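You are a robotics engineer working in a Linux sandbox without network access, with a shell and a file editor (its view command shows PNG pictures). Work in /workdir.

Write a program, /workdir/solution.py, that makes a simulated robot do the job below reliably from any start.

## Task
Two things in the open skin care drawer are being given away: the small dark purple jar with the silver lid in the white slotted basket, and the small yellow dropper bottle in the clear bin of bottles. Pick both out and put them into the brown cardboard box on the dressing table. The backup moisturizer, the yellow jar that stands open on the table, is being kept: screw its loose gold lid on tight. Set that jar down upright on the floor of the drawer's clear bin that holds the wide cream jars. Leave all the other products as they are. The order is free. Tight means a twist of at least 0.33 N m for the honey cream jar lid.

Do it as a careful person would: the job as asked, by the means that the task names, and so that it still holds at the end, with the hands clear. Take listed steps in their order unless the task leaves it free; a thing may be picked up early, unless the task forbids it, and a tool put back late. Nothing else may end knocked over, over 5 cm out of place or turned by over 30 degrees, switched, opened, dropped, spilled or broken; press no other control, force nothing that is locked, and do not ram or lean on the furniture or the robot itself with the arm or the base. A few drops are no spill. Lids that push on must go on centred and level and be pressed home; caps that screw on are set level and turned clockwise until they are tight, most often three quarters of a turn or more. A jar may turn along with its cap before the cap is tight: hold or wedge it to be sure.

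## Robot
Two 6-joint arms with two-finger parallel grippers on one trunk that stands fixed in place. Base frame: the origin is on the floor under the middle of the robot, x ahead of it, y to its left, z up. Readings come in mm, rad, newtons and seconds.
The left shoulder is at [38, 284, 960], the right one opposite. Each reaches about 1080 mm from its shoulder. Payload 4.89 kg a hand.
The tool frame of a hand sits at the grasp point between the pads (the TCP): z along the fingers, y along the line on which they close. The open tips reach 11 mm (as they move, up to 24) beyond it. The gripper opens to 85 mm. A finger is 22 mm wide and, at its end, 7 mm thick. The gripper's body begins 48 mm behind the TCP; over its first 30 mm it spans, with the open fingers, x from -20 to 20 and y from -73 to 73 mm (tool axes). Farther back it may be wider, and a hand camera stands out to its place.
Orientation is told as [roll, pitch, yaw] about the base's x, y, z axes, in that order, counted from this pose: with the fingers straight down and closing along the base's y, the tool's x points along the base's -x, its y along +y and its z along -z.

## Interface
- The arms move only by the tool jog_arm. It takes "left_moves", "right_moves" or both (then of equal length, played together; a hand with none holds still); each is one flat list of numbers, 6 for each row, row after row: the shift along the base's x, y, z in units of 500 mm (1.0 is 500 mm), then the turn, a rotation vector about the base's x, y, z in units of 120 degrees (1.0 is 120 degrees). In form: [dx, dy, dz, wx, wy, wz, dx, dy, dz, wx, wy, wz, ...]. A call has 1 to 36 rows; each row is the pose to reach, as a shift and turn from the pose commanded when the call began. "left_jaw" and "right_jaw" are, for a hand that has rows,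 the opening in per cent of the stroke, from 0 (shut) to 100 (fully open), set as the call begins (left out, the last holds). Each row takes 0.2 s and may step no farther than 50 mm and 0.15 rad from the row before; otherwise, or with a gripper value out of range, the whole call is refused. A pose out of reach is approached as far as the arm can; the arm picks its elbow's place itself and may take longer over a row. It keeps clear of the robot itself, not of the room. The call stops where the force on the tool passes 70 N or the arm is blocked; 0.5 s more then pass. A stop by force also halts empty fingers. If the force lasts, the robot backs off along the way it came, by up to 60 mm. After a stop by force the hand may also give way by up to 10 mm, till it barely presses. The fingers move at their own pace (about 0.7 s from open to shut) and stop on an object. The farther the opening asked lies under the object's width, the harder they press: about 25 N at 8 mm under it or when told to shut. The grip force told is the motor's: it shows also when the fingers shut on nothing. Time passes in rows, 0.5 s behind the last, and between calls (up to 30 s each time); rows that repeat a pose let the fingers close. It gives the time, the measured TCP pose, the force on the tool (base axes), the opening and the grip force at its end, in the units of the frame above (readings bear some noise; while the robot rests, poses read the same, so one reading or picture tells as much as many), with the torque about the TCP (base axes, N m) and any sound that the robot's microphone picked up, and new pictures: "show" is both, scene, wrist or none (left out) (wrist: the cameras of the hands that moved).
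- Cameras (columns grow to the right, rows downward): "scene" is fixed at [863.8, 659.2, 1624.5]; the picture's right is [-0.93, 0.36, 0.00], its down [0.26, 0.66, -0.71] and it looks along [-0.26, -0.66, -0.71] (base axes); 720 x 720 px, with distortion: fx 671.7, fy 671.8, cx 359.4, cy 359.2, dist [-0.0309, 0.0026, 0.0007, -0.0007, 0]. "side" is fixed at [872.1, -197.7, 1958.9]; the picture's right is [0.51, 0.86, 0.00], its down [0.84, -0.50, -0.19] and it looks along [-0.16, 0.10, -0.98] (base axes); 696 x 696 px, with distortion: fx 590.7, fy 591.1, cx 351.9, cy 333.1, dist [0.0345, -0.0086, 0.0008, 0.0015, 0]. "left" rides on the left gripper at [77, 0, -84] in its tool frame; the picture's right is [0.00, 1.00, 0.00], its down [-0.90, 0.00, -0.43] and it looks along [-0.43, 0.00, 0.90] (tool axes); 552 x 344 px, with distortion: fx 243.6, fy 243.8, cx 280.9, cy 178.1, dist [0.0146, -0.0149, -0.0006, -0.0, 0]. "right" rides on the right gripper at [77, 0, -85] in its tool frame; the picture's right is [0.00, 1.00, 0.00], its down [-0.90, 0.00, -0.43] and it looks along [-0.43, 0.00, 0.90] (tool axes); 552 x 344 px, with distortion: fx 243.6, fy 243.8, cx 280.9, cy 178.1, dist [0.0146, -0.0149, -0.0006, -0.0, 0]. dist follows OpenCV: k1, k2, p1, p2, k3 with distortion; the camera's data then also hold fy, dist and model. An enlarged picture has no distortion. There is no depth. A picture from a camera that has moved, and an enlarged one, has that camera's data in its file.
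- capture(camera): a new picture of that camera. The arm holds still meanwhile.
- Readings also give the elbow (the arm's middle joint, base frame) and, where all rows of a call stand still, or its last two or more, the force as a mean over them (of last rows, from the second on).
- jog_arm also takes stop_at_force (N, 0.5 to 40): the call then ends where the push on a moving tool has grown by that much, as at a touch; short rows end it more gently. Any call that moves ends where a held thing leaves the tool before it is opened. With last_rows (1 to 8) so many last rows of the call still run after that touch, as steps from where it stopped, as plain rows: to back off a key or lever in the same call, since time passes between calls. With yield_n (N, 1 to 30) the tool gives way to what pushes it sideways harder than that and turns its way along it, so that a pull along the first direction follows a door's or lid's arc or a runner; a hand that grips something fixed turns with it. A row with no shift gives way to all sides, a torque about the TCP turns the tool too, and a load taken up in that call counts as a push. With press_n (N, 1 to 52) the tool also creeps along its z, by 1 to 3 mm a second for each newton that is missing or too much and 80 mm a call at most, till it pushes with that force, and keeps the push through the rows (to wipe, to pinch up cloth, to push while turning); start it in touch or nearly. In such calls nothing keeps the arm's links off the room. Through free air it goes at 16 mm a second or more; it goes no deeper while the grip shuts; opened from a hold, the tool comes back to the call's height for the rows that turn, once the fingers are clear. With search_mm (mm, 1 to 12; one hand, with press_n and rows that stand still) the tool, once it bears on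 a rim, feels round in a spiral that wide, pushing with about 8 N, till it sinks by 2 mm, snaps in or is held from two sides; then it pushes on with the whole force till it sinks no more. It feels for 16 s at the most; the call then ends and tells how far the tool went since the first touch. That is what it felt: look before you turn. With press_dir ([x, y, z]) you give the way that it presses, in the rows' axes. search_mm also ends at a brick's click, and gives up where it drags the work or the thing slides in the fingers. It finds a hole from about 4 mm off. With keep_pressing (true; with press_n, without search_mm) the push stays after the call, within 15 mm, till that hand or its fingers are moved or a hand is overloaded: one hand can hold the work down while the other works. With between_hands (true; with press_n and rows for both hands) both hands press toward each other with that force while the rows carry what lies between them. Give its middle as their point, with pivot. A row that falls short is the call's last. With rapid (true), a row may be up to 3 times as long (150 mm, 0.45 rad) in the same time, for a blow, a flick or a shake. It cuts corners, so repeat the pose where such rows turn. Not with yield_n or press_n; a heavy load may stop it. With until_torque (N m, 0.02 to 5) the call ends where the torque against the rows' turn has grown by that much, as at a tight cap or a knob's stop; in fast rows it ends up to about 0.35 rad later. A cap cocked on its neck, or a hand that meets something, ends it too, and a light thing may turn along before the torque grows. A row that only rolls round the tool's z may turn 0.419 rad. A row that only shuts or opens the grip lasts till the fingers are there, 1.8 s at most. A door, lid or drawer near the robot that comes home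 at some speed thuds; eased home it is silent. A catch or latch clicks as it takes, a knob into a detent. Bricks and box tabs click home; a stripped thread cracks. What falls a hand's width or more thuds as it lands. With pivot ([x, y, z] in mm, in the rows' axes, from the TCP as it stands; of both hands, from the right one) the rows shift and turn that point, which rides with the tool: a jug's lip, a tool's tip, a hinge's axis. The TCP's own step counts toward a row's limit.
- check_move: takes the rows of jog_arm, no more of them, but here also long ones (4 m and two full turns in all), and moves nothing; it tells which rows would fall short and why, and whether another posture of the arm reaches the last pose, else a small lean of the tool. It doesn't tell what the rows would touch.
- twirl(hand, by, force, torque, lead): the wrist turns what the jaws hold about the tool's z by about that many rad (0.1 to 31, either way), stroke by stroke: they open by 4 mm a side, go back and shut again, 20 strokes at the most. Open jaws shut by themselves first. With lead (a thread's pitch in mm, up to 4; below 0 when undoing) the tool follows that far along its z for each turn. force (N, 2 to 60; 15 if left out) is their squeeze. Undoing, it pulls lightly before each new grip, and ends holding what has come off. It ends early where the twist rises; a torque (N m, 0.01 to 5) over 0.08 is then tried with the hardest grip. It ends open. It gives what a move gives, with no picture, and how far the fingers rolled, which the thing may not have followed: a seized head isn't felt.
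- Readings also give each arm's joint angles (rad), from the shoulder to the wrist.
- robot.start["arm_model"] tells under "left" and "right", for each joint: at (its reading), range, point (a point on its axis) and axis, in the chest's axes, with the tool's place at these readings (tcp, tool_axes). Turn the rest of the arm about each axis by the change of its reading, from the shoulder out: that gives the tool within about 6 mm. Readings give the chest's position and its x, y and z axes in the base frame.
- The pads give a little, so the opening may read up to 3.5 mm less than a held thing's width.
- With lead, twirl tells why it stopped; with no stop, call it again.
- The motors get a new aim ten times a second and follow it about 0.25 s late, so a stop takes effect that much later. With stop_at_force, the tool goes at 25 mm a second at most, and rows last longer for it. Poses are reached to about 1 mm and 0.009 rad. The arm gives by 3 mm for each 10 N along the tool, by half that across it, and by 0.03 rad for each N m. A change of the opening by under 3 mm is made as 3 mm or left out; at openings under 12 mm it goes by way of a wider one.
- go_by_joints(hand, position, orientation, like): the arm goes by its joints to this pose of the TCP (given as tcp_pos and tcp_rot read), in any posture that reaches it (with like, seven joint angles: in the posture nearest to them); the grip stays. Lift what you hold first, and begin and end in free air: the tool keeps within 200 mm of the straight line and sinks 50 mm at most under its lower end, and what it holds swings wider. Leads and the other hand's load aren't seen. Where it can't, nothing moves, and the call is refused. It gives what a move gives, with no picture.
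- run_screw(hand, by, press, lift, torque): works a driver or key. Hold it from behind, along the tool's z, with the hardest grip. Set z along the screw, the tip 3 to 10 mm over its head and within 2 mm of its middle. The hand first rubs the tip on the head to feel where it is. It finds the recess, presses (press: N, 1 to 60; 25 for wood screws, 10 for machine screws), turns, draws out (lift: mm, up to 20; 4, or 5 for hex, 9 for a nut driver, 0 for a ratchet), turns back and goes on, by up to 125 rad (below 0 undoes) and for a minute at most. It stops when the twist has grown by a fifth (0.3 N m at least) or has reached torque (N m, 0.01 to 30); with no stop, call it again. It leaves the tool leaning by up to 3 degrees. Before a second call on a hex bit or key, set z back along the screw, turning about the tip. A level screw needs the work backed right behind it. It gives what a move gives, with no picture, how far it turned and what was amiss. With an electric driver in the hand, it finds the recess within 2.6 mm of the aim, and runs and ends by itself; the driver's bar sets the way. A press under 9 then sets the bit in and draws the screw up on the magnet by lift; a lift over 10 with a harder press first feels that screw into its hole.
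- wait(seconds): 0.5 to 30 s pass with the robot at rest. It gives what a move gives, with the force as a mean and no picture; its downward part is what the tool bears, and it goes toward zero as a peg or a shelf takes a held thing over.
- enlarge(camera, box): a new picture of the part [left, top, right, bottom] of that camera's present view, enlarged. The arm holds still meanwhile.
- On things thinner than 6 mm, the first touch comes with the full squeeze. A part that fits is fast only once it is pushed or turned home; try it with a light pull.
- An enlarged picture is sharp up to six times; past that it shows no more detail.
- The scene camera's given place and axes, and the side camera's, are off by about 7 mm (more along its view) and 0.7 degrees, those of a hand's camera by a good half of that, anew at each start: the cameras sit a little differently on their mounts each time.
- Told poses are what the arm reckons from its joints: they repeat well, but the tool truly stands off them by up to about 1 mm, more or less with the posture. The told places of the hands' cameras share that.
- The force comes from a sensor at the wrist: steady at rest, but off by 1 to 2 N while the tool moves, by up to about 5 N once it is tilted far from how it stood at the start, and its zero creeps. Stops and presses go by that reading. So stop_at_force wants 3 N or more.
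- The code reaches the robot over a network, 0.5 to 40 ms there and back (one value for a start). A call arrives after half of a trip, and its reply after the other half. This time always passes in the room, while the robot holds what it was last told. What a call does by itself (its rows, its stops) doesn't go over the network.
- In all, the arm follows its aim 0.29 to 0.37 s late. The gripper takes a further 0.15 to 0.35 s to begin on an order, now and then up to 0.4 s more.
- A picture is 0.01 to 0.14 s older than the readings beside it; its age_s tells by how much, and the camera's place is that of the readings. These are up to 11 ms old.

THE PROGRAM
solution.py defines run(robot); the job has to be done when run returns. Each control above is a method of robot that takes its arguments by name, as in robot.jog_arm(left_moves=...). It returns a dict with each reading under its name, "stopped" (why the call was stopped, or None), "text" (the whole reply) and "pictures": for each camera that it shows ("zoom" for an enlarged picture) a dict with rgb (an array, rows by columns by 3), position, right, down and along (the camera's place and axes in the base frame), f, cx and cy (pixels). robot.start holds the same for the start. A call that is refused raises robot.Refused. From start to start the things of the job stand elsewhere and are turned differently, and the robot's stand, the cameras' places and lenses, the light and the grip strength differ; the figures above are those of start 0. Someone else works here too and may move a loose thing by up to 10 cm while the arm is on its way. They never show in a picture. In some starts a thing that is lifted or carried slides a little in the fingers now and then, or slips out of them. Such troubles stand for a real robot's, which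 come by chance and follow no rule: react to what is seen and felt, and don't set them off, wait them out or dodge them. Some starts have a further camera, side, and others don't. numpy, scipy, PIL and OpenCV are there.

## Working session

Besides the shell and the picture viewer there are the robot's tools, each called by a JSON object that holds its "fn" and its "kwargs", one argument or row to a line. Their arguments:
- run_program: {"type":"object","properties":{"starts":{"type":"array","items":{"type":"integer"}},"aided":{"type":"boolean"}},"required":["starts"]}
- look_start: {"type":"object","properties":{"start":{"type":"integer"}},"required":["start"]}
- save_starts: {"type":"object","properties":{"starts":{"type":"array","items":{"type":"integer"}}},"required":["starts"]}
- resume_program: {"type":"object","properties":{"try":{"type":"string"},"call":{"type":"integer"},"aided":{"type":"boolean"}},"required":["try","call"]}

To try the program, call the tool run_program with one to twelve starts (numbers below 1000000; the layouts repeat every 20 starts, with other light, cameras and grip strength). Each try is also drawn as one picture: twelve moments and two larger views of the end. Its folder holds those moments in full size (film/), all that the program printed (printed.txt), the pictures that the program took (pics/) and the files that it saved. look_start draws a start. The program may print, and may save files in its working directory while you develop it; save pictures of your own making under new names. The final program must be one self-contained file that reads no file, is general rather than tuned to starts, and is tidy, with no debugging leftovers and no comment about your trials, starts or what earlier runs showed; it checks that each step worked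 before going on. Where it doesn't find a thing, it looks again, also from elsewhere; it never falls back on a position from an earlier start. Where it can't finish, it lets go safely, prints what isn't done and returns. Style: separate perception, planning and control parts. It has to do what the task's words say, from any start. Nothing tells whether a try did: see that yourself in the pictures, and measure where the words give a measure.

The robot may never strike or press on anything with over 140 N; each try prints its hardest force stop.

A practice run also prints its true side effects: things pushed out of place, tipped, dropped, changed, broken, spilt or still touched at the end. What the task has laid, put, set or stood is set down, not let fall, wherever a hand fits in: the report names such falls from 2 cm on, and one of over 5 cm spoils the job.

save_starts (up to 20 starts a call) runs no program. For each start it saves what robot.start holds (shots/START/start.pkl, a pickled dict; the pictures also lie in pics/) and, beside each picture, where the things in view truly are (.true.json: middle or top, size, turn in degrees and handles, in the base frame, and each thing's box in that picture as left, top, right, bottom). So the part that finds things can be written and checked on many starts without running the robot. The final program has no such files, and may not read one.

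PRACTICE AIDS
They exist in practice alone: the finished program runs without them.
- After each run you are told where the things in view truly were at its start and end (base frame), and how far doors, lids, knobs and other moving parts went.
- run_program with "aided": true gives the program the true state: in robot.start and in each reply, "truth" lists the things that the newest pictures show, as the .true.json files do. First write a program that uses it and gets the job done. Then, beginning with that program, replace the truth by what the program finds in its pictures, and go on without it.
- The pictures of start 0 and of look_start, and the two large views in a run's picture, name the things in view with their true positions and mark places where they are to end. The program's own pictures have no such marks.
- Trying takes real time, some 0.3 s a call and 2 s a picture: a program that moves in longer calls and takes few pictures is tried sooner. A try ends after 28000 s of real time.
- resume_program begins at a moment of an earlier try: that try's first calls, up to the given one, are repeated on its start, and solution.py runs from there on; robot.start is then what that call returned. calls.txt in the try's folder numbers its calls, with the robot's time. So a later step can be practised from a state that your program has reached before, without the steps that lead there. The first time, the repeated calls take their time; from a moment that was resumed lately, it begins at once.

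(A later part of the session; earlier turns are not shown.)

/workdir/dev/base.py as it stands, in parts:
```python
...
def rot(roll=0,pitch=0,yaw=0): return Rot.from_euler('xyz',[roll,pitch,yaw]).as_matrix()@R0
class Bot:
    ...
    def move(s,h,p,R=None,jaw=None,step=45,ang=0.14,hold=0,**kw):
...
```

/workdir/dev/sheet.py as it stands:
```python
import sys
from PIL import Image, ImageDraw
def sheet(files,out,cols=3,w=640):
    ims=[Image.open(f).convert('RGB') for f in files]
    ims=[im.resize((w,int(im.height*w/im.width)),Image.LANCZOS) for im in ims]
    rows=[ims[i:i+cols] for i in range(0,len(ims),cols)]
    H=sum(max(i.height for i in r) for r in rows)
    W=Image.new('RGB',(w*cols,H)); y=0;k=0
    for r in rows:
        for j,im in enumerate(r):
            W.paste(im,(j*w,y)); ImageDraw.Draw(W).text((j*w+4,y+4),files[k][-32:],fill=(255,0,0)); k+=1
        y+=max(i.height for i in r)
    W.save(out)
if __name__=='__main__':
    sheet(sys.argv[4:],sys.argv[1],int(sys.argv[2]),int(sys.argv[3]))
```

View /workdir/dev/a.png

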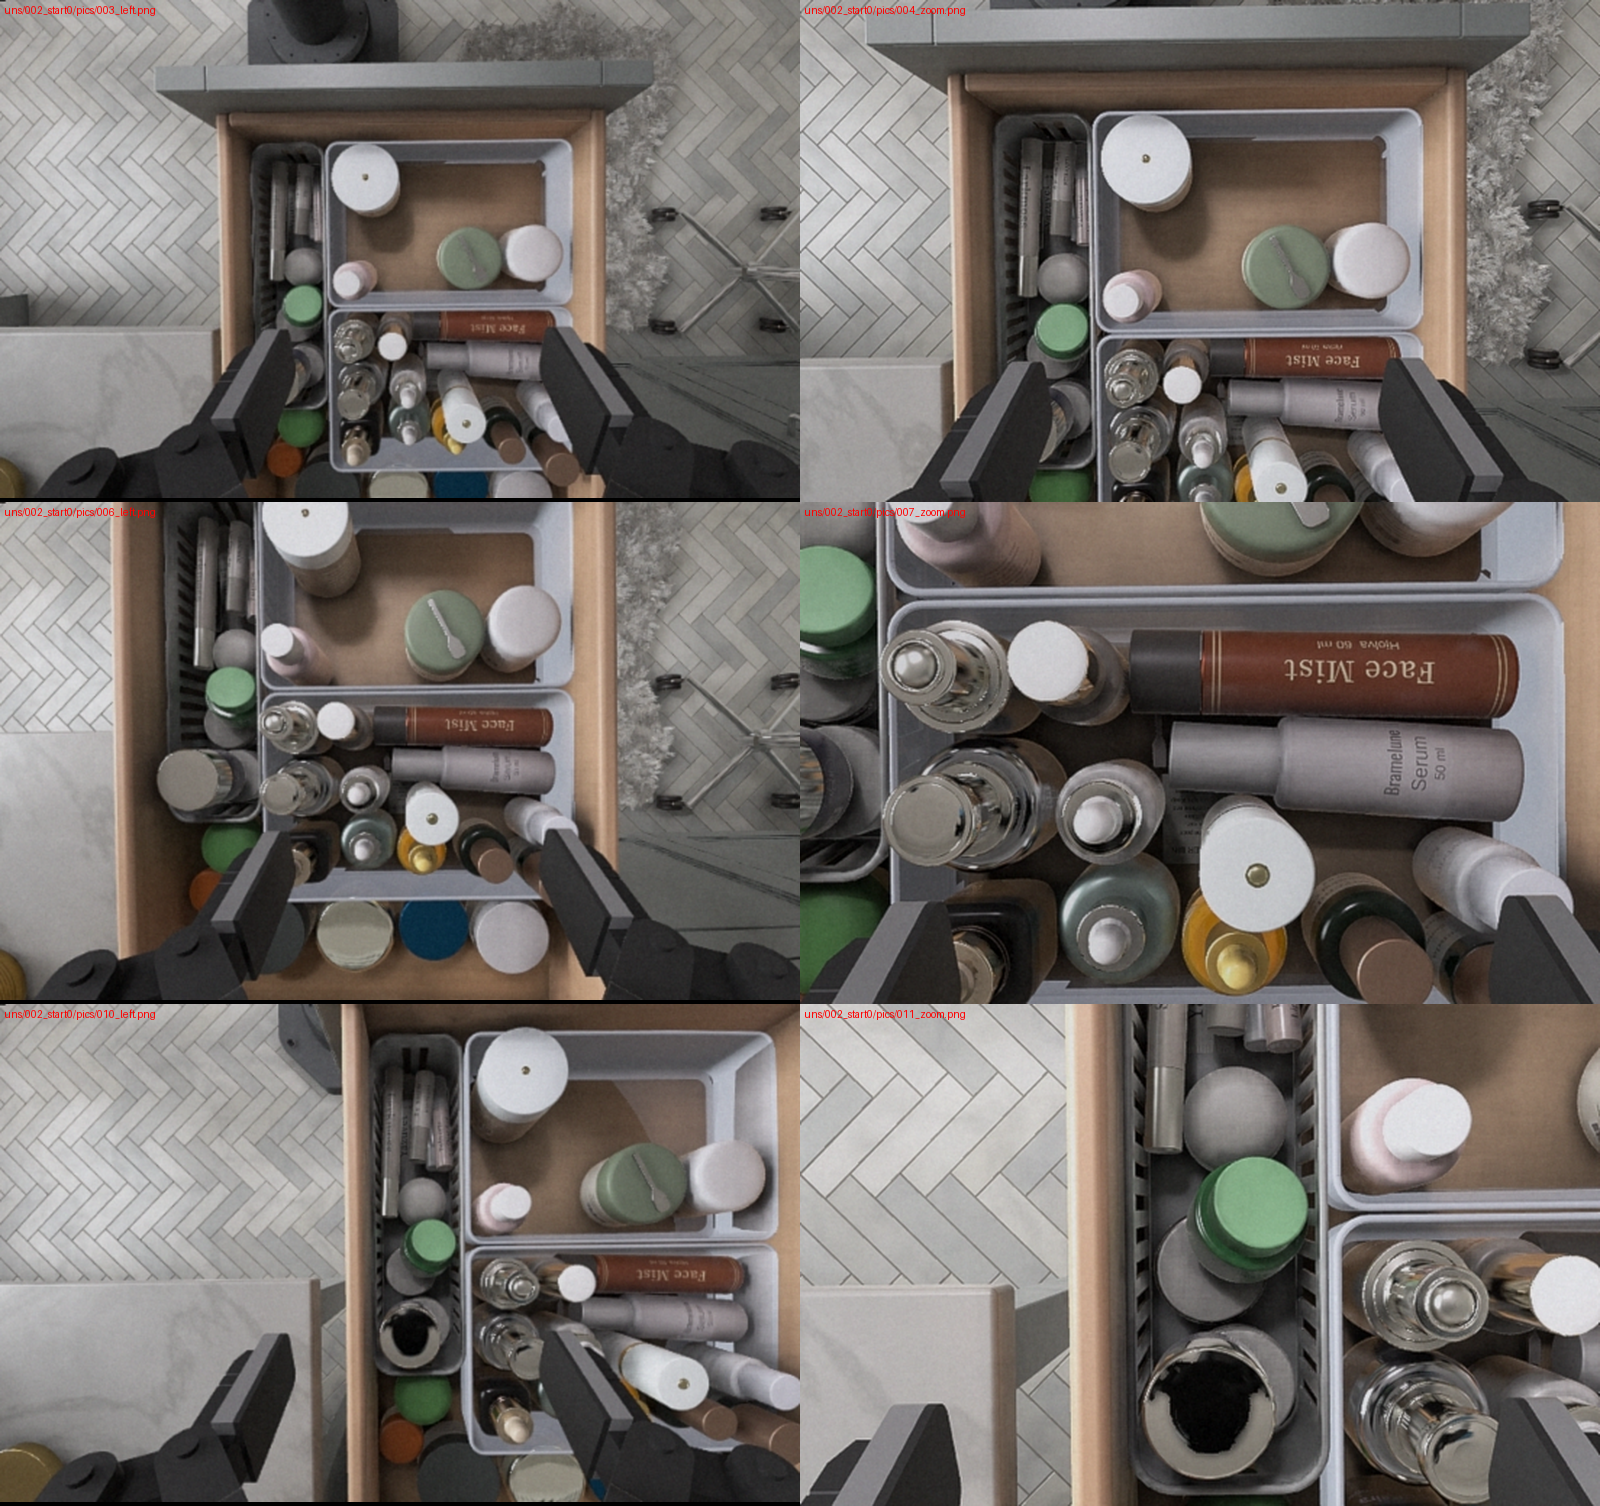

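View /workdir/dev/b.png

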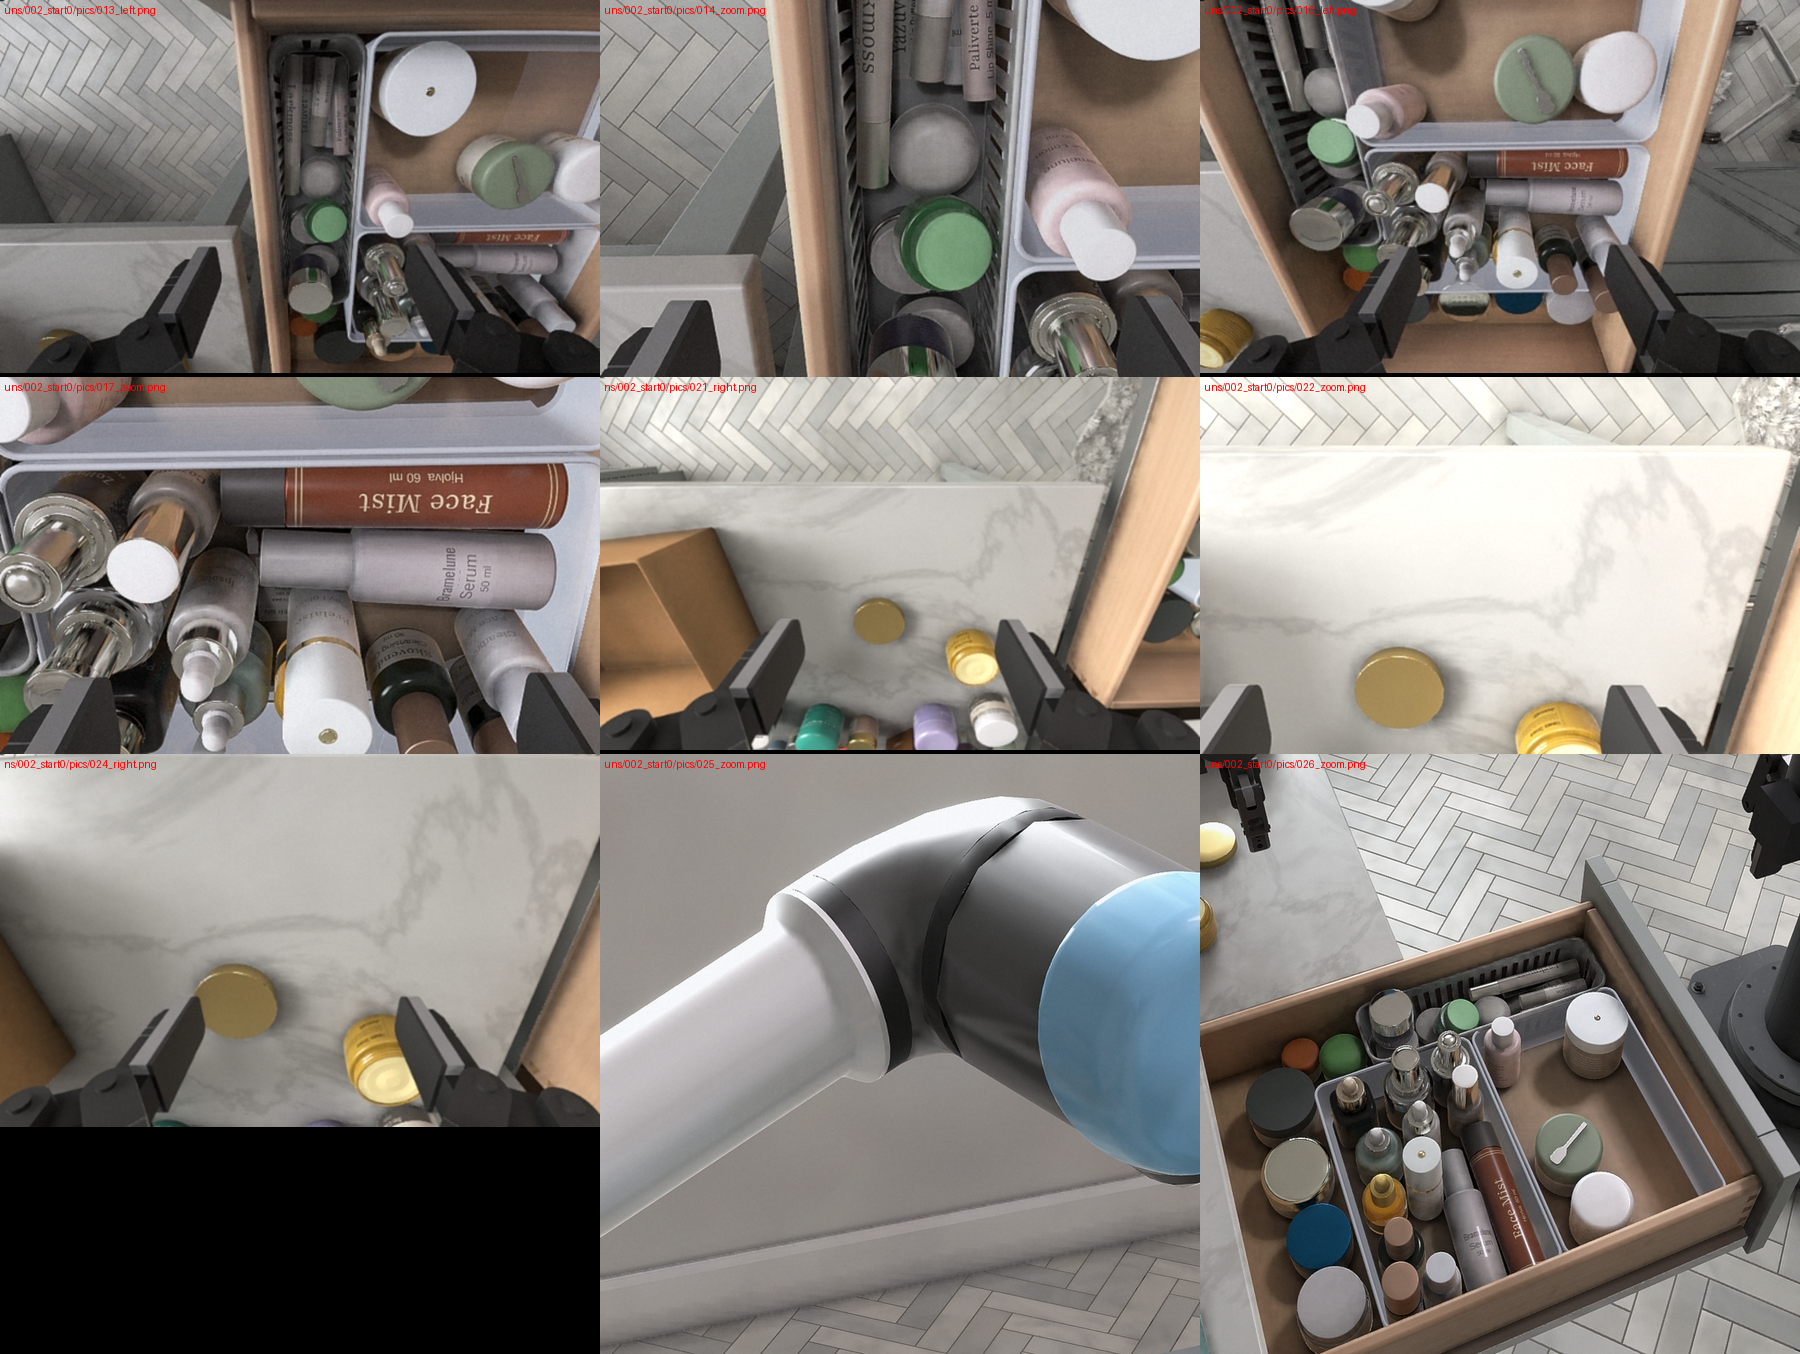

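```bash
cd /workdir; cat dev/base.py > solution.py; cat >> solution.py <<'E'
def run(robot):
    b=Bot(robot); T={}
    def pic(cam,box=None):
        r=b.pic(cam,box)
        for t in r.get('truth',[]): T[t['name']]=t
    b.move('right',[500,-450,1100],rot(0,0,0))
    for p,R in [([760,250,1000],rot(0,0.2,0)),([860,250,1000],rot(0,0.43,0)),([800,130,950],rot(0,0.2,0)),([757,129,900],rot(0,0,1.57)),([817,288,930],rot(0,0,1.57)),([817,288,900],rot(0,0,2.9)),([757,129,900],rot(0,0,2.7)),([586,335,950],rot(0,0,2.9)),([757,129,950],rot(0,0,1.5)),([757,129,950],rot(0,0,0)),([757,129,900],rot(0,0,-1.57))]:
        b.move('left',p,R); pic('left'); pic('left',[190,90,370,250])
    b.move('left',[560,60,1000],rot(0,0,0))
    b.move('right',[560,-220,960],rot(1.1,0,0)@np.eye(3))
    b.move('right',[560,-200,1000],Rot.from_euler('x',1.1).as_matrix()@rot(0,0,1.57))
    pic('right')
    b.move('left',[560,60,1000],rot(0,0,1.57)); pic('right')
    b.move('left',[560,60,1000],rot(0,0,1.57),jaw=40,hold=5); pic('right')
    for n,t in T.items():
        c=np.array(t.get('centre',t.get('top')))-[618,285,0]
        print('T',n,c,t['size'],t.get('tilt'),t.get('foot_top_z'))
E
```

```text
(no output)
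```

{"fn": "run_program", "kwargs": {
  "starts": [0],
  "aided": true
}}

```text
start 0: the program crashed; ended at 41 s after 42 calls; force stops 0; side effects: none; picture: runs/003_start0/film.png
truly, at the start (base frame, mm): retinol cream jar middle [757.0, 129.0, 779.0], turned 0.0 degrees; give-away box middle [865.0, -458.0, 805.0], turned 97.0 degrees; glow oil bottle middle [817.0, 288.0, 757.0], turned -90.0 degrees; honey cream jar middle [925.0, -64.0, 780.0], turned -29.0 degrees; cream bin top [618.0, 285.0, 734.0], turned -90.0 degrees; neck cream jar lid middle [577.0, 210.0, 790.0], turned -90.0 degrees; rose lotion bottle cap middle [669.0, 196.0, 807.0], turned -90.0 degrees; neck cream jar middle [577.0, 210.0, 764.0], turned -90.0 degrees; vitamin serum bottle cap middle [721.0, 233.0, 802.0], turned -90.0 degrees; renewing serum bottle dropper middle [722.0, 198.0, 786.0], turned -90.0 degrees; cream spatula middle [650.0, 306.0, 780.0], turned -62.0 degrees; lip care stick middle [587.0, 141.0, 750.0], turned -96.0 degrees; plumping cream jar lid middle [650.0, 306.0, 771.0], turned -90.0 degrees; lip shine stick middle [596.0, 157.0, 750.0], turned 92.0 degrees; lip shine stick cap middle [569.0, 156.0, 745.0], turned 92.0 degrees; rose lotion bottle middle [669.0, 196.0, 768.0], turned -90.0 degrees
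truly, at the end (base frame, mm): retinol cream jar middle [757.0, 129.0, 779.0], turned 0.0 degrees; give-away box middle [865.0, -458.0, 805.0], turned 97.0 degrees; glow oil bottle middle [817.0, 288.0, 757.0], turned -90.0 degrees; honey cream jar middle [925.0, -64.0, 780.0], turned -29.0 degrees; cream bin top [618.0, 285.0, 734.0], turned -90.0 degrees; neck cream jar lid middle [577.0, 210.0, 790.0], turned -90.0 degrees; long lip serum pen middle [609.0, 116.0, 753.0], turned -93.0 degrees; rose lotion bottle cap middle [669.0, 196.0, 807.0], turned -90.0 degrees; lip care stick middle [587.0, 141.0, 750.0], turned -96.0 degrees; lip butter tube cap middle [563.0, 130.0, 743.0], turned 90.0 degrees; lip care stick cap middle [611.0, 139.0, 749.0], turned -96.0 degrees; lip primer stick middle [600.0, 115.0, 740.0], turned 89.0 degrees; long lip serum pen cap middle [655.0, 114.0, 753.0], turned -93.0 degrees; lip shine stick middle [596.0, 157.0, 750.0], turned 92.0 degrees; lip butter tube middle [597.0, 130.0, 738.0], turned 90.0 degrees; lip shine stick cap middle [569.0, 156.0, 745.0], turned 92.0 degrees
truly, parts that move: skin care drawer slides from 0 (shut) to 445 (open) mm: 445 at the start, 445 to 445 on the way, 445 at the end
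217.0, 143.0] None None
T day lotion bottle cap [163.   7. 813.] [32.0, 32.0, 35.0] 0 [796.0, 830.0]
T essence bottle cap [147. -84. 809.] [31.0, 31.0, 42.0] 0 [788.0, 829.0]
T vitamin serum bottle cap [103. -52. 802.] [23.0, 23.0, 40.0] 0 [782.0, 821.0]
T peptide serum bottle dropper [150. -40. 783.] [23.0, 23.0, 81.0] 0 [743.0, 823.0]
T renewing serum bottle dropper [104. -87. 786.] [22.0, 22.0, 87.0] 0 [743.0, 830.0]
T rose lotion bottle cap [ 51. -89. 807.] [21.0, 21.0, 22.0] 0 [796.0, 817.0]
T black serum bottle dropper [200. -86. 781.] [26.0, 26.0, 76.0] 0 [743.0, 818.0]
T calming serum bottle dropper [190. -39. 774.] [22.0, 22.0, 63.0] 0 [743.0, 805.0]
T glow oil bottle dropper [199.   3. 774.] [21.0, 21.0, 63.0] 0 [743.0, 805.0]
T cleansing oil bottle cap [199.  50. 792.] [24.0, 24.0, 31.0] 0 [777.0, 807.0]
T face mist bottle cap [177.  91. 801.] [24.0, 24.0, 24.0] 0 [789.0, 812.0]
T night serum bottle cap [210.  90. 800.] [29.0, 29.0, 33.0] 0 [784.0, 816.0]
T retinol cream jar lid [ 139. -156.  794.] [42.0, 42.0, 19.0] 0 [784.0, 803.0]
T lip mask jar lid [ 194. -146.  764.] [45.0, 45.0, 22.0] 0 [753.0, 775.0]
T eye cream jar lid [ 231. -164.  756.] [36.0, 36.0, 13.0] 0 [750.0, 763.0]
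T eye balm jar lid [ 140. -144.  753.] [42.0, 42.0, 10.0] 0 [748.0, 758.0]
T night cream jar lid [ 260. -120.  763.] [64.0, 64.0, 15.0] 0 [756.0, 771.0]
T lip scrub jar lid [  74. -138.  775.] [34.0, 34.0, 11.0] 22 [761.0, 788.0]
T lip scrub jar [  78. -140.  763.] [42.0, 41.0, 28.0] 22 [739.0, 787.0]
T day lotion bottle [163.   7. 769.] [31.0, 31.0, 71.0] 0 [733.0, 804.0]
T barrier cream jar lid [ 28.  80. 776.] [53.0, 53.0, 17.0] 0 [767.0, 784.0]
T cream spatula [ 32.  21. 780.] [10.0, 48.0, 2.0] 0 [779.0, 781.0]
T plumping cream jar lid [ 32.  21. 771.] [60.0, 60.0, 17.0] 0 [762.0, 779.0]
T neck cream jar lid [-41. -75. 790.] [59.0, 59.0, 16.0] 0 [782.0, 798.0]
T barrier cream jar [ 28.  80. 757.] [52.0, 51.0, 47.0] 0 [733.0, 780.0]
T plumping cream jar [ 32.  21. 755.] [58.0, 57.0, 42.0] 0 [733.0, 776.0]
T neck cream jar [-41. -75. 764.] [58.0, 57.0, 62.0] 0 [733.0, 795.0]
Traceback (most recent call last):
  File "solution.py", line 44, in run
    print('T',n,c,t['size'],t.get('tilt'),t.get('foot_top_z'))
                  ~^^^^^^^^
KeyError: 'size'
```

```bash
cd /workdir; P=runs/003_start0/pics; ls $P/*.png | wc -l; grep -- '->' runs/003_start0/printed.txt | cut -c1-120; python3 dev/sheet.py dev/a.png 3 620 $(ls $P/*.png | grep -v /000_ | sed -n '3,4p;7,16p');  python3 dev/sheet.py dev/b.png 3 620 $(ls $P/*.png | grep -v /000_ | sed -n '17,30p')
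```

```text
29
right -> [ 500 -450 1100] at [499.4, -450.3, 1100.5] [0.004, 0.0, 0.0] w 85.3 gf 0.0 F [0.3, 0.3, 0.4] T [-0.04, 0.07, 0
left -> [ 760  250 1000] at [759.9, 250.0, 999.7] [0.002, 0.201, 0.0] w 85.3 gf 0.0 F [-1.0, 0.0, -1.0] T [-0.03, -0.11,
left -> [ 860  250 1000] at [824.3, 250.4, 999.9] [0.0, 0.344, 0.0] w 85.3 gf 0.0 F [0.1, 0.1, 0.8] T [-0.01, -0.02, -0.
left -> [800 130 950] at [800.6, 130.5, 949.6] [0.0, 0.206, 0.0] w 85.3 gf 0.0 F [0.0, 0.9, 0.7] T [-0.14, -0.02, 0.02] 
left -> [757 129 900] at [756.6, 128.8, 900.2] [-0.002, -0.006, 1.571] w 85.3 gf 0.0 F [-0.1, 0.6, 0.4] T [-0.07, 0.0, 0
left -> [817 288 930] at [817.1, 288.5, 929.5] [0.002, 0.005, 1.571] w 85.3 gf 0.2 F [-0.4, 0.0, -0.2] T [0.0, -0.06, -0
left -> [817 288 900] at [817.2, 287.4, 900.0] [-0.002, 0.0, 2.897] w 85.3 gf 0.1 F [0.4, 0.7, -0.2] T [-0.09, 0.05, 0.0
left -> [757 129 900] at [757.0, 128.9, 900.5] [0.0, 0.0, 2.7] w 85.3 gf 0.2 F [-0.1, -0.3, -0.4] T [0.03, -0.02, 0.0] N
left -> [586 335 950] at [585.6, 335.1, 949.8] [0.003, -0.002, 2.901] w 85.3 gf 0.0 F [0.1, 0.0, 0.1] T [0.01, 0.01, 0.0
left -> [757 129 950] at [756.7, 128.2, 950.0] [0.003, 0.0, 1.499] w 85.3 gf 0.1 F [-0.3, 0.7, 0.2] T [-0.13, -0.04, 0.0
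left -> [757 129 950] at [757.5, 129.9, 950.1] [-0.006, 0.004, 0.002] w 85.3 gf 0.0 F [-0.3, -0.3, 0.4] T [0.04, -0.04, 
left -> [757 129 900] at [757.3, 128.7, 899.8] [-0.002, -0.003, -1.571] w 85.3 gf 0.0 F [-0.9, 0.5, -0.2] T [-0.06, -0.1
left -> [ 560   60 1000] at [559.9, 60.1, 999.8] [0.004, 0.002, 0.002] w 85.3 gf 0.1 F [-0.2, 0.0, 0.2] T [0.01, 0.0, 0.
right -> [ 560 -220  960] at [560.2, -220.3, 960.2] [1.096, 0.002, -0.002] w 85.3 gf 0.2 F [0.3, -1.1, 1.4] T [-0.02, 0.
right -> [ 560 -200 1000] at [560.3, -199.3, 999.6] [0.004, -1.094, 1.571] w 85.3 gf 0.0 F [0.5, -1.1, 0.6] T [0.05, 0.1
left -> [ 560   60 1000] at [559.8, 60.3, 1000.0] [0.002, -0.002, 1.569] w 85.3 gf 0.1 F [-0.8, 0.3, -0.3] T [-0.03, -0.
left -> [ 560   60 1000] at [560.6, 59.9, 1000.2] [0.0, -0.002, 1.571] w 34.0 gf 0.0 F [0.0, 0.2, 0.0] T [-0.03, -0.01, 
```

View /workdir/dev/a.png

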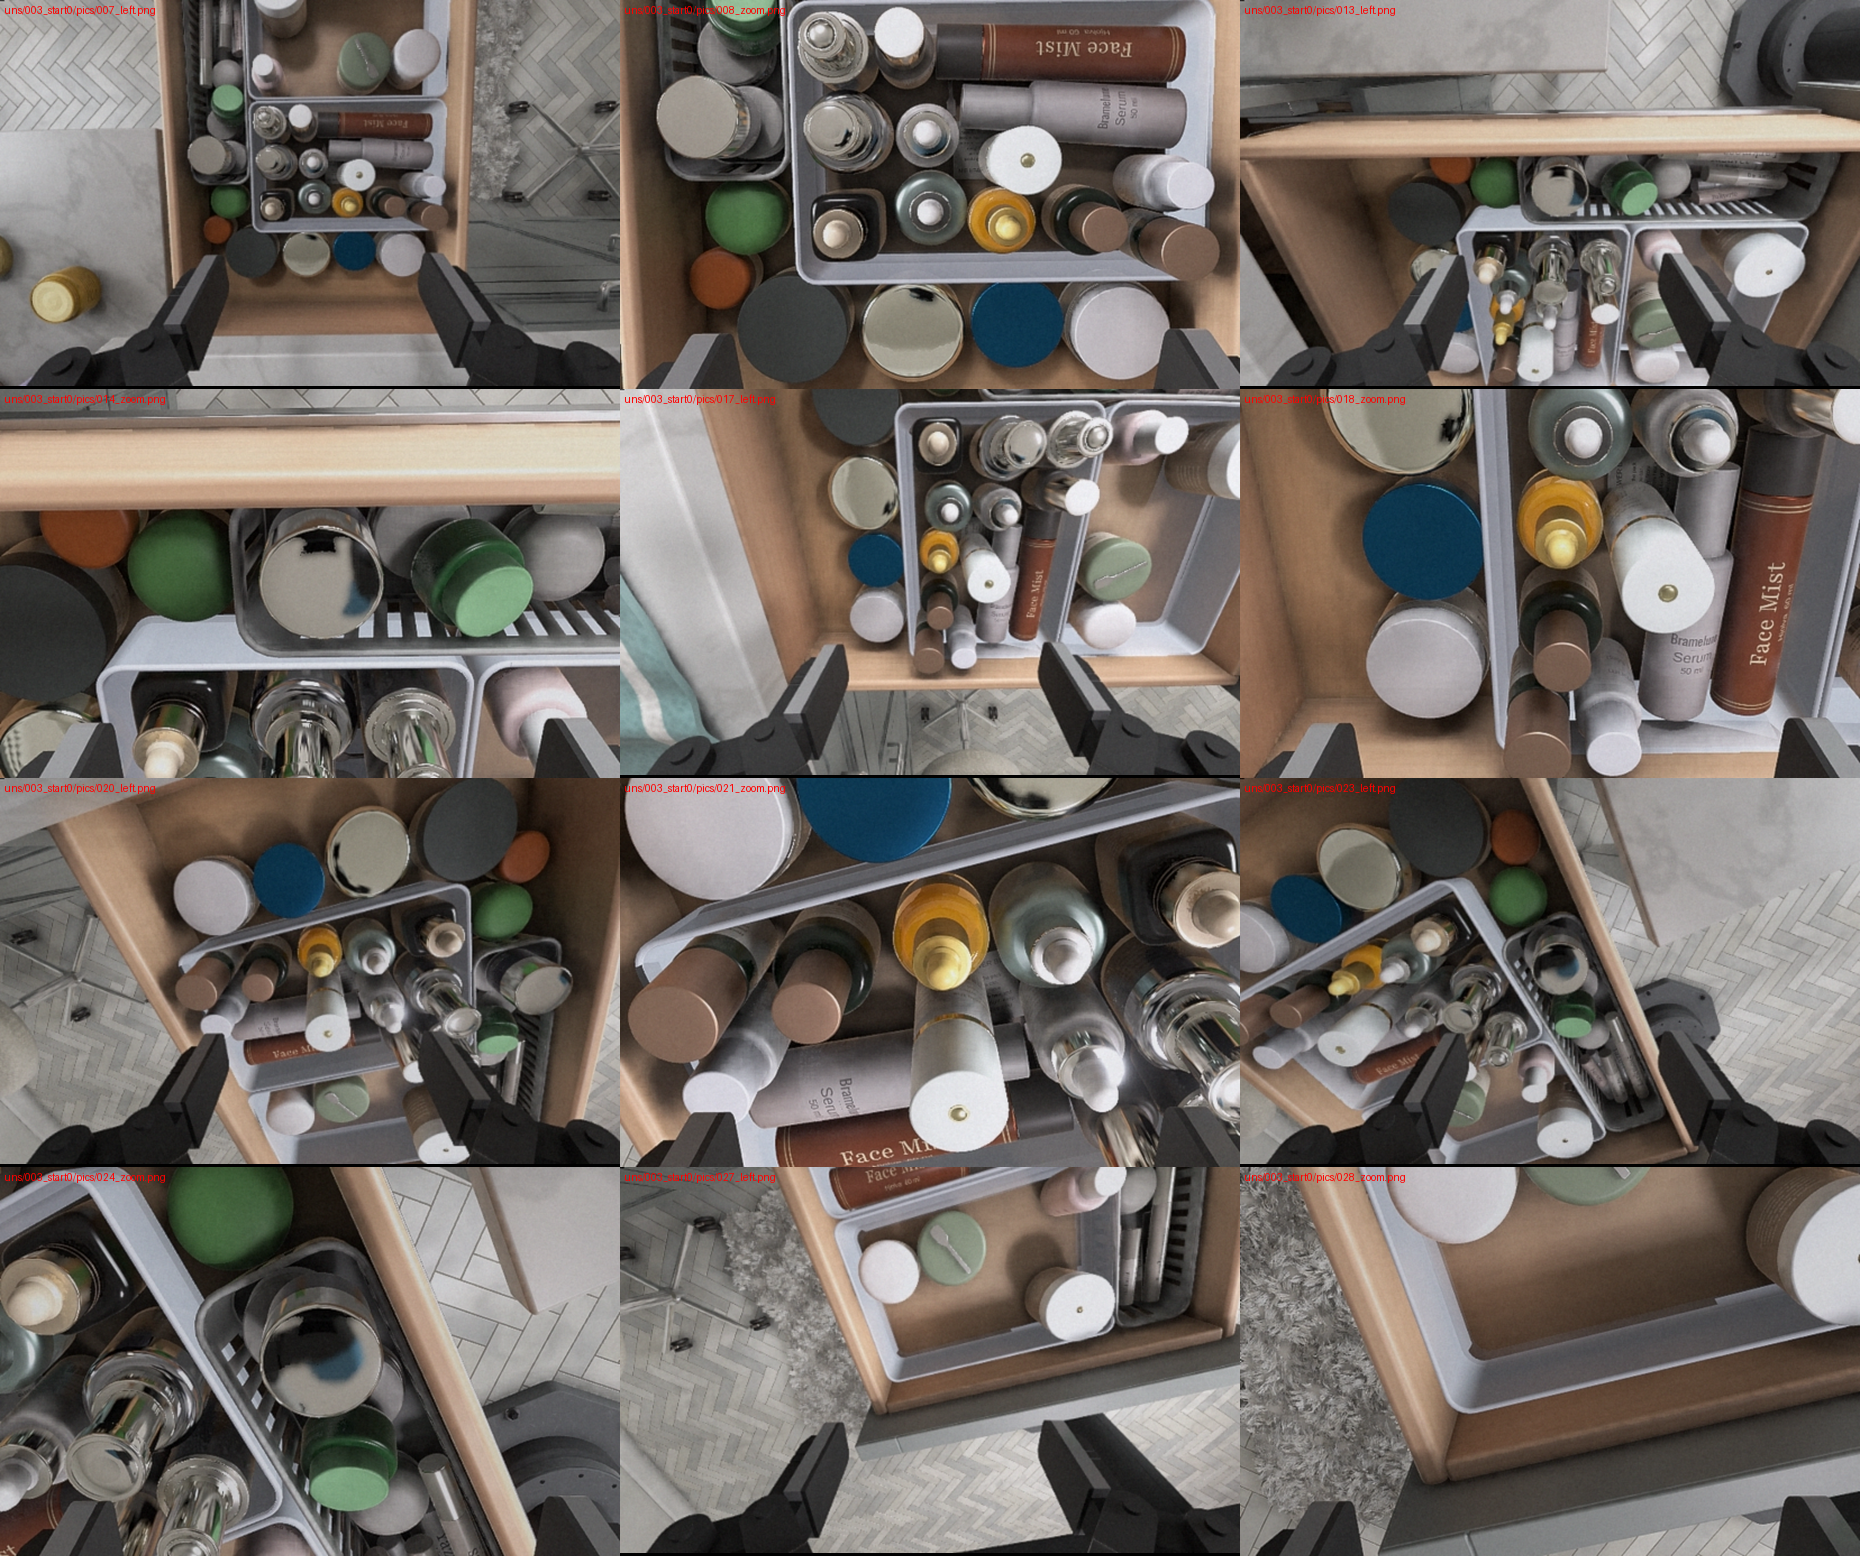

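View /workdir/dev/b.png

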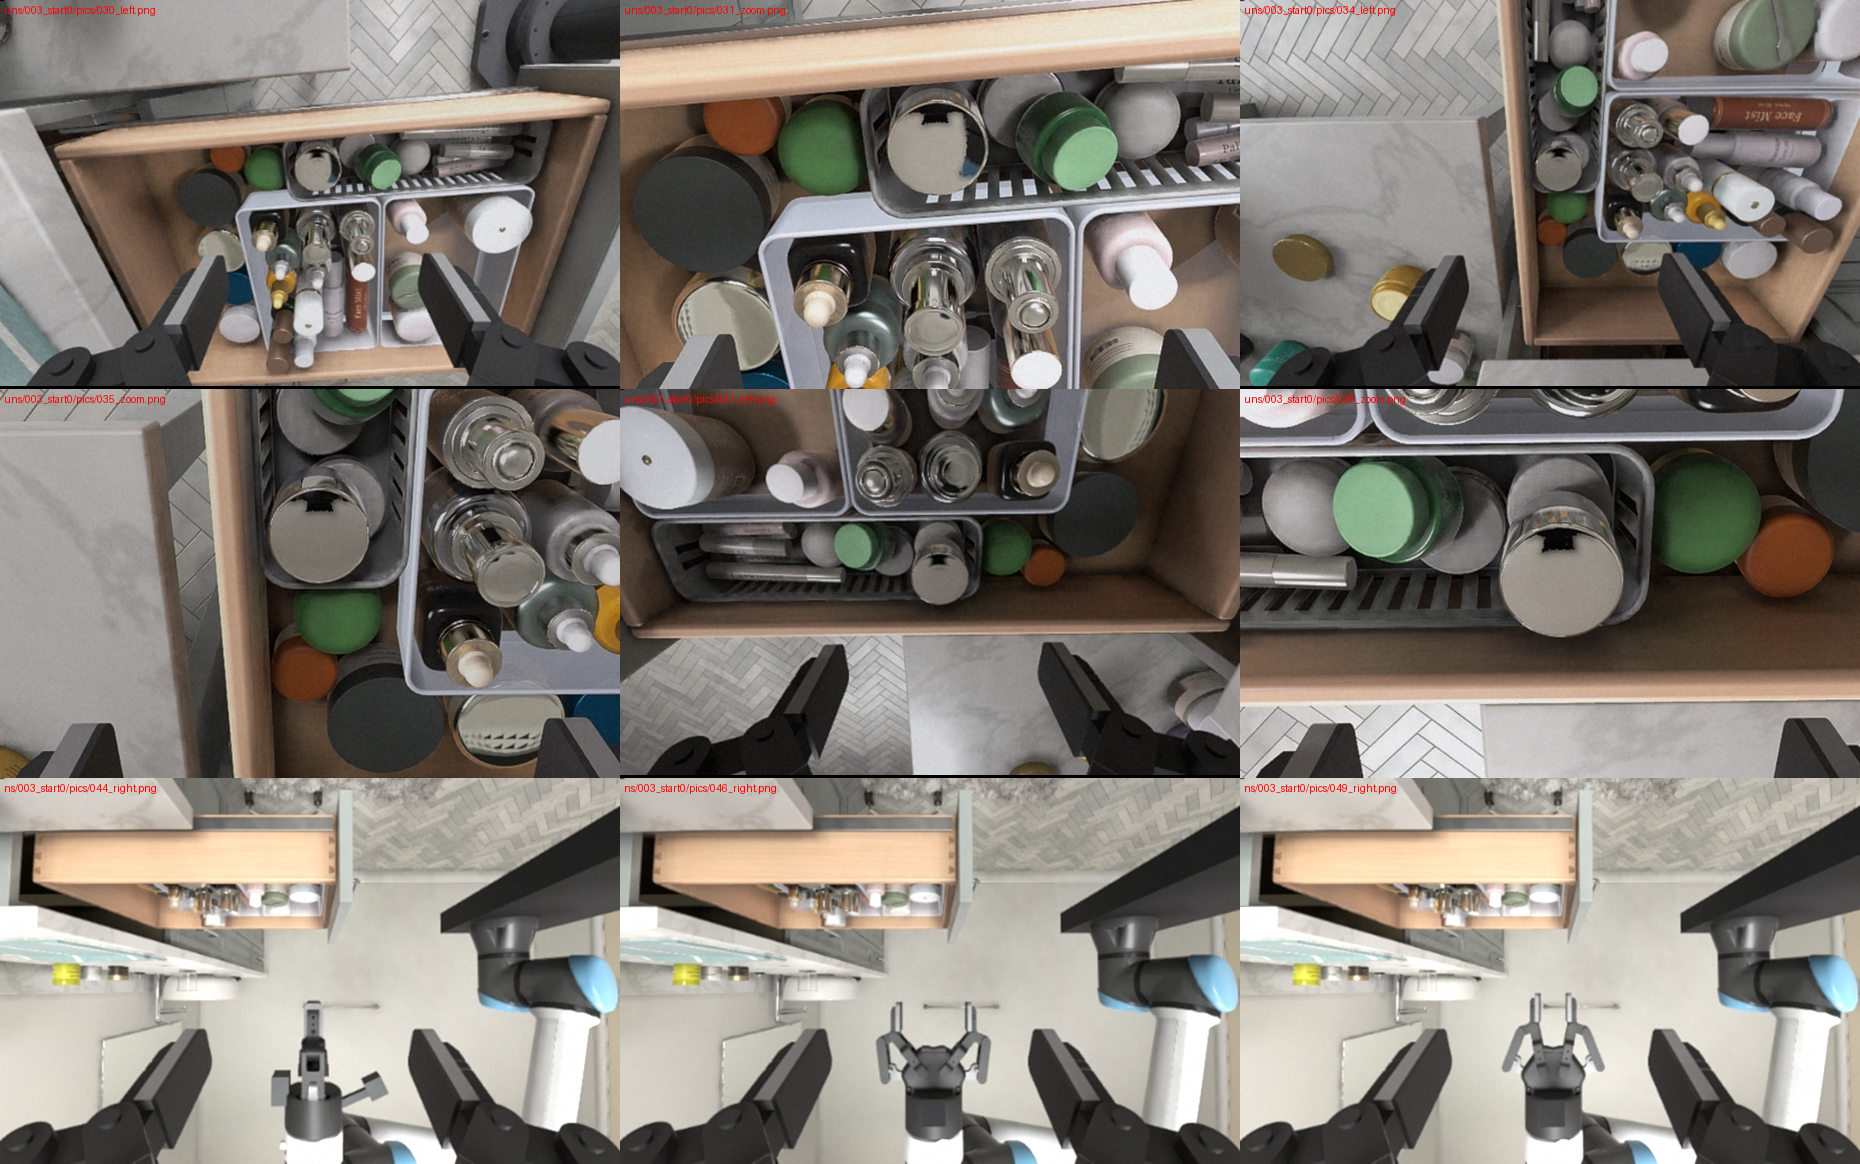

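```bash
cd /workdir; cat > dev/cam.py <<'E'
import numpy as np, json, cv2
from PIL import Image
def load(f):
    f=f[:-4] if f.endswith('.png') else f
    p=json.load(open(f+'.json')); p={k:(np.array(v) if isinstance(v,list) else v) for k,v in p.items()}
    p['rgb']=np.array(Image.open(f+'.png').convert('RGB')); return p
def proj(p,X):
    d=np.asarray(X,float)-p['position']; z=d@p['along']; x=d@p['right']/z; y=d@p['down']/z
    if 'dist' in p:
        k1,k2,p1,p2,k3=p['dist']; r2=x*x+y*y; g=1+k1*r2+k2*r2*r2+k3*r2**3
        x,y=x*g+2*p1*x*y+p2*(r2+2*x*x),y*g+p1*(r2+2*y*y)+2*p2*x*y
    return np.stack([p['f']*x+p['cx'],p.get('fy',p['f'])*y+p['cy']],-1)
def ray(p,uv):
    uv=np.asarray(uv,float).reshape(-1,1,2)
    K=np.array([[p['f'],0,p['cx']],[0,p.get('fy',p['f']),p['cy']],[0,0,1]])
    n=cv2.undistortPoints(uv,K,np.asarray(p.get('dist',np.zeros(5)),float)).reshape(-1,2)
    return n[:,:1]*p['right']+n[:,1:]*p['down']+p['along']
def onz(p,uv,z):
    r=ray(p,uv); return p['position']+r*((z-p['position'][2])/r[:,2])[:,None]
def tri(obs):
    A=np.zeros((3,3));b=np.zeros(3)
    for p,uv in obs:
        r=ray(p,uv)[0]; r/=np.linalg.norm(r); M=np.eye(3)-np.outer(r,r); A+=M; b+=M@p['position']
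    return np.linalg.solve(A,b)
def ortho(p,x0,x1,y0,y1,z,res=1):
    xs=np.arange(x0,x1,res); ys=np.arange(y0,y1,res); X,Y=np.meshgrid(xs,ys,indexing='ij')
    uv=proj(p,np.stack([X,Y,np.full(X.shape,z)],-1)).astype(np.float32)
    return cv2.remap(p['rgb'],uv[...,0],uv[...,1],cv2.INTER_LINEAR)
E
cd dev; python3 - <<'E'
from cam import *
import matplotlib
E
python3 - <<'E'
from cam import *
A='../runs/002_start0/pics/';B='../runs/003_start0/pics/'
ps=[load(A+'003_left'),load(A+'006_left'),load(A+'010_left'),load(B+'007_left'),load(B+'034_left'),load(A+'001_left')]
# cross-section along y at x=700: for each z, row of colours from each view; variance shows the edges' heights
out=[]
for x in [690]:
  ys=np.arange(40,470,.25); zs=np.arange(900,720,-.25); Z,Y=np.meshgrid(zs,ys,indexing='ij')
  E=[]
  for p in ps:
    g=cv2.cvtColor(p['rgb'],cv2.COLOR_RGB2LAB).astype(np.float32)
    e=np.sqrt((cv2.Sobel(g,-1,1,0)**2).sum(-1))
    uv=proj(p,np.stack([np.full(Y.shape,x),Y,Z],-1)).astype(np.float32)
    E.append(np.minimum(cv2.remap(e,uv[...,0],uv[...,1],cv2.INTER_CUBIC),120))
  im=np.dstack([E[0]+E[1],E[2]+E[3],E[4]+E[5]]).clip(0,255).astype(np.uint8).copy()
  for y in range(40,470,20): cv2.putText(im,str(y),(int((y-40)*4),12),0,.4,(255,255,255)); cv2.line(im,(int((y-40)*4),0),(int((y-40)*4),720),(90,90,90))
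  for z in range(730,900,10): cv2.putText(im,str(z),(0,int((900-z)*4)),0,.4,(255,255,255)); cv2.line(im,(0,int((900-z)*4)),(1720,int((900-z)*4)),(90,90,90))
  out.append(im)
for y in [330]:
  xs=np.arange(470,1000,.31); zs=np.arange(930,720,-.31); Z,X=np.meshgrid(zs,xs,indexing='ij')
  E=[]
  for p in [ps[0],ps[1],ps[3],ps[4],ps[5],load(A+'000_left')]:
    g=cv2.cvtColor(p['rgb'],cv2.COLOR_RGB2LAB).astype(np.float32)
    e=np.sqrt((cv2.Sobel(g,-1,0,1)**2).sum(-1))
    uv=proj(p,np.stack([X,np.full(X.shape,270),Z],-1)).astype(np.float32)
    E.append(np.minimum(cv2.remap(e,uv[...,0],uv[...,1],cv2.INTER_CUBIC),120))
  im=np.dstack([E[0]+E[1],E[2]+E[3],E[4]+E[5]]).clip(0,255).astype(np.uint8).copy()
  for y in range(480,1000,20): cv2.putText(im,str(y),(int((y-470)/.31),12),0,.4,(255,255,255)); cv2.line(im,(int((y-470)/.31),0),(int((y-470)/.31),720),(90,90,90))
  for z in range(730,930,10): cv2.putText(im,str(z),(0,int((930-z)/.31)),0,.4,(255,255,255)); cv2.line(im,(0,int((930-z)/.31)),(1720,int((930-z)/.31)),(90,90,90))
  out.append(np.pad(im,((0,0),(0,1720-im.shape[1]),(0,0))))
Image.fromarray(np.vstack(out)).save('a.png')
E
```

```text
Traceback (most recent call last):
  File "<stdin>", line 2, in <module>
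ModuleNotFoundError: No module named 'matplotlib'
```

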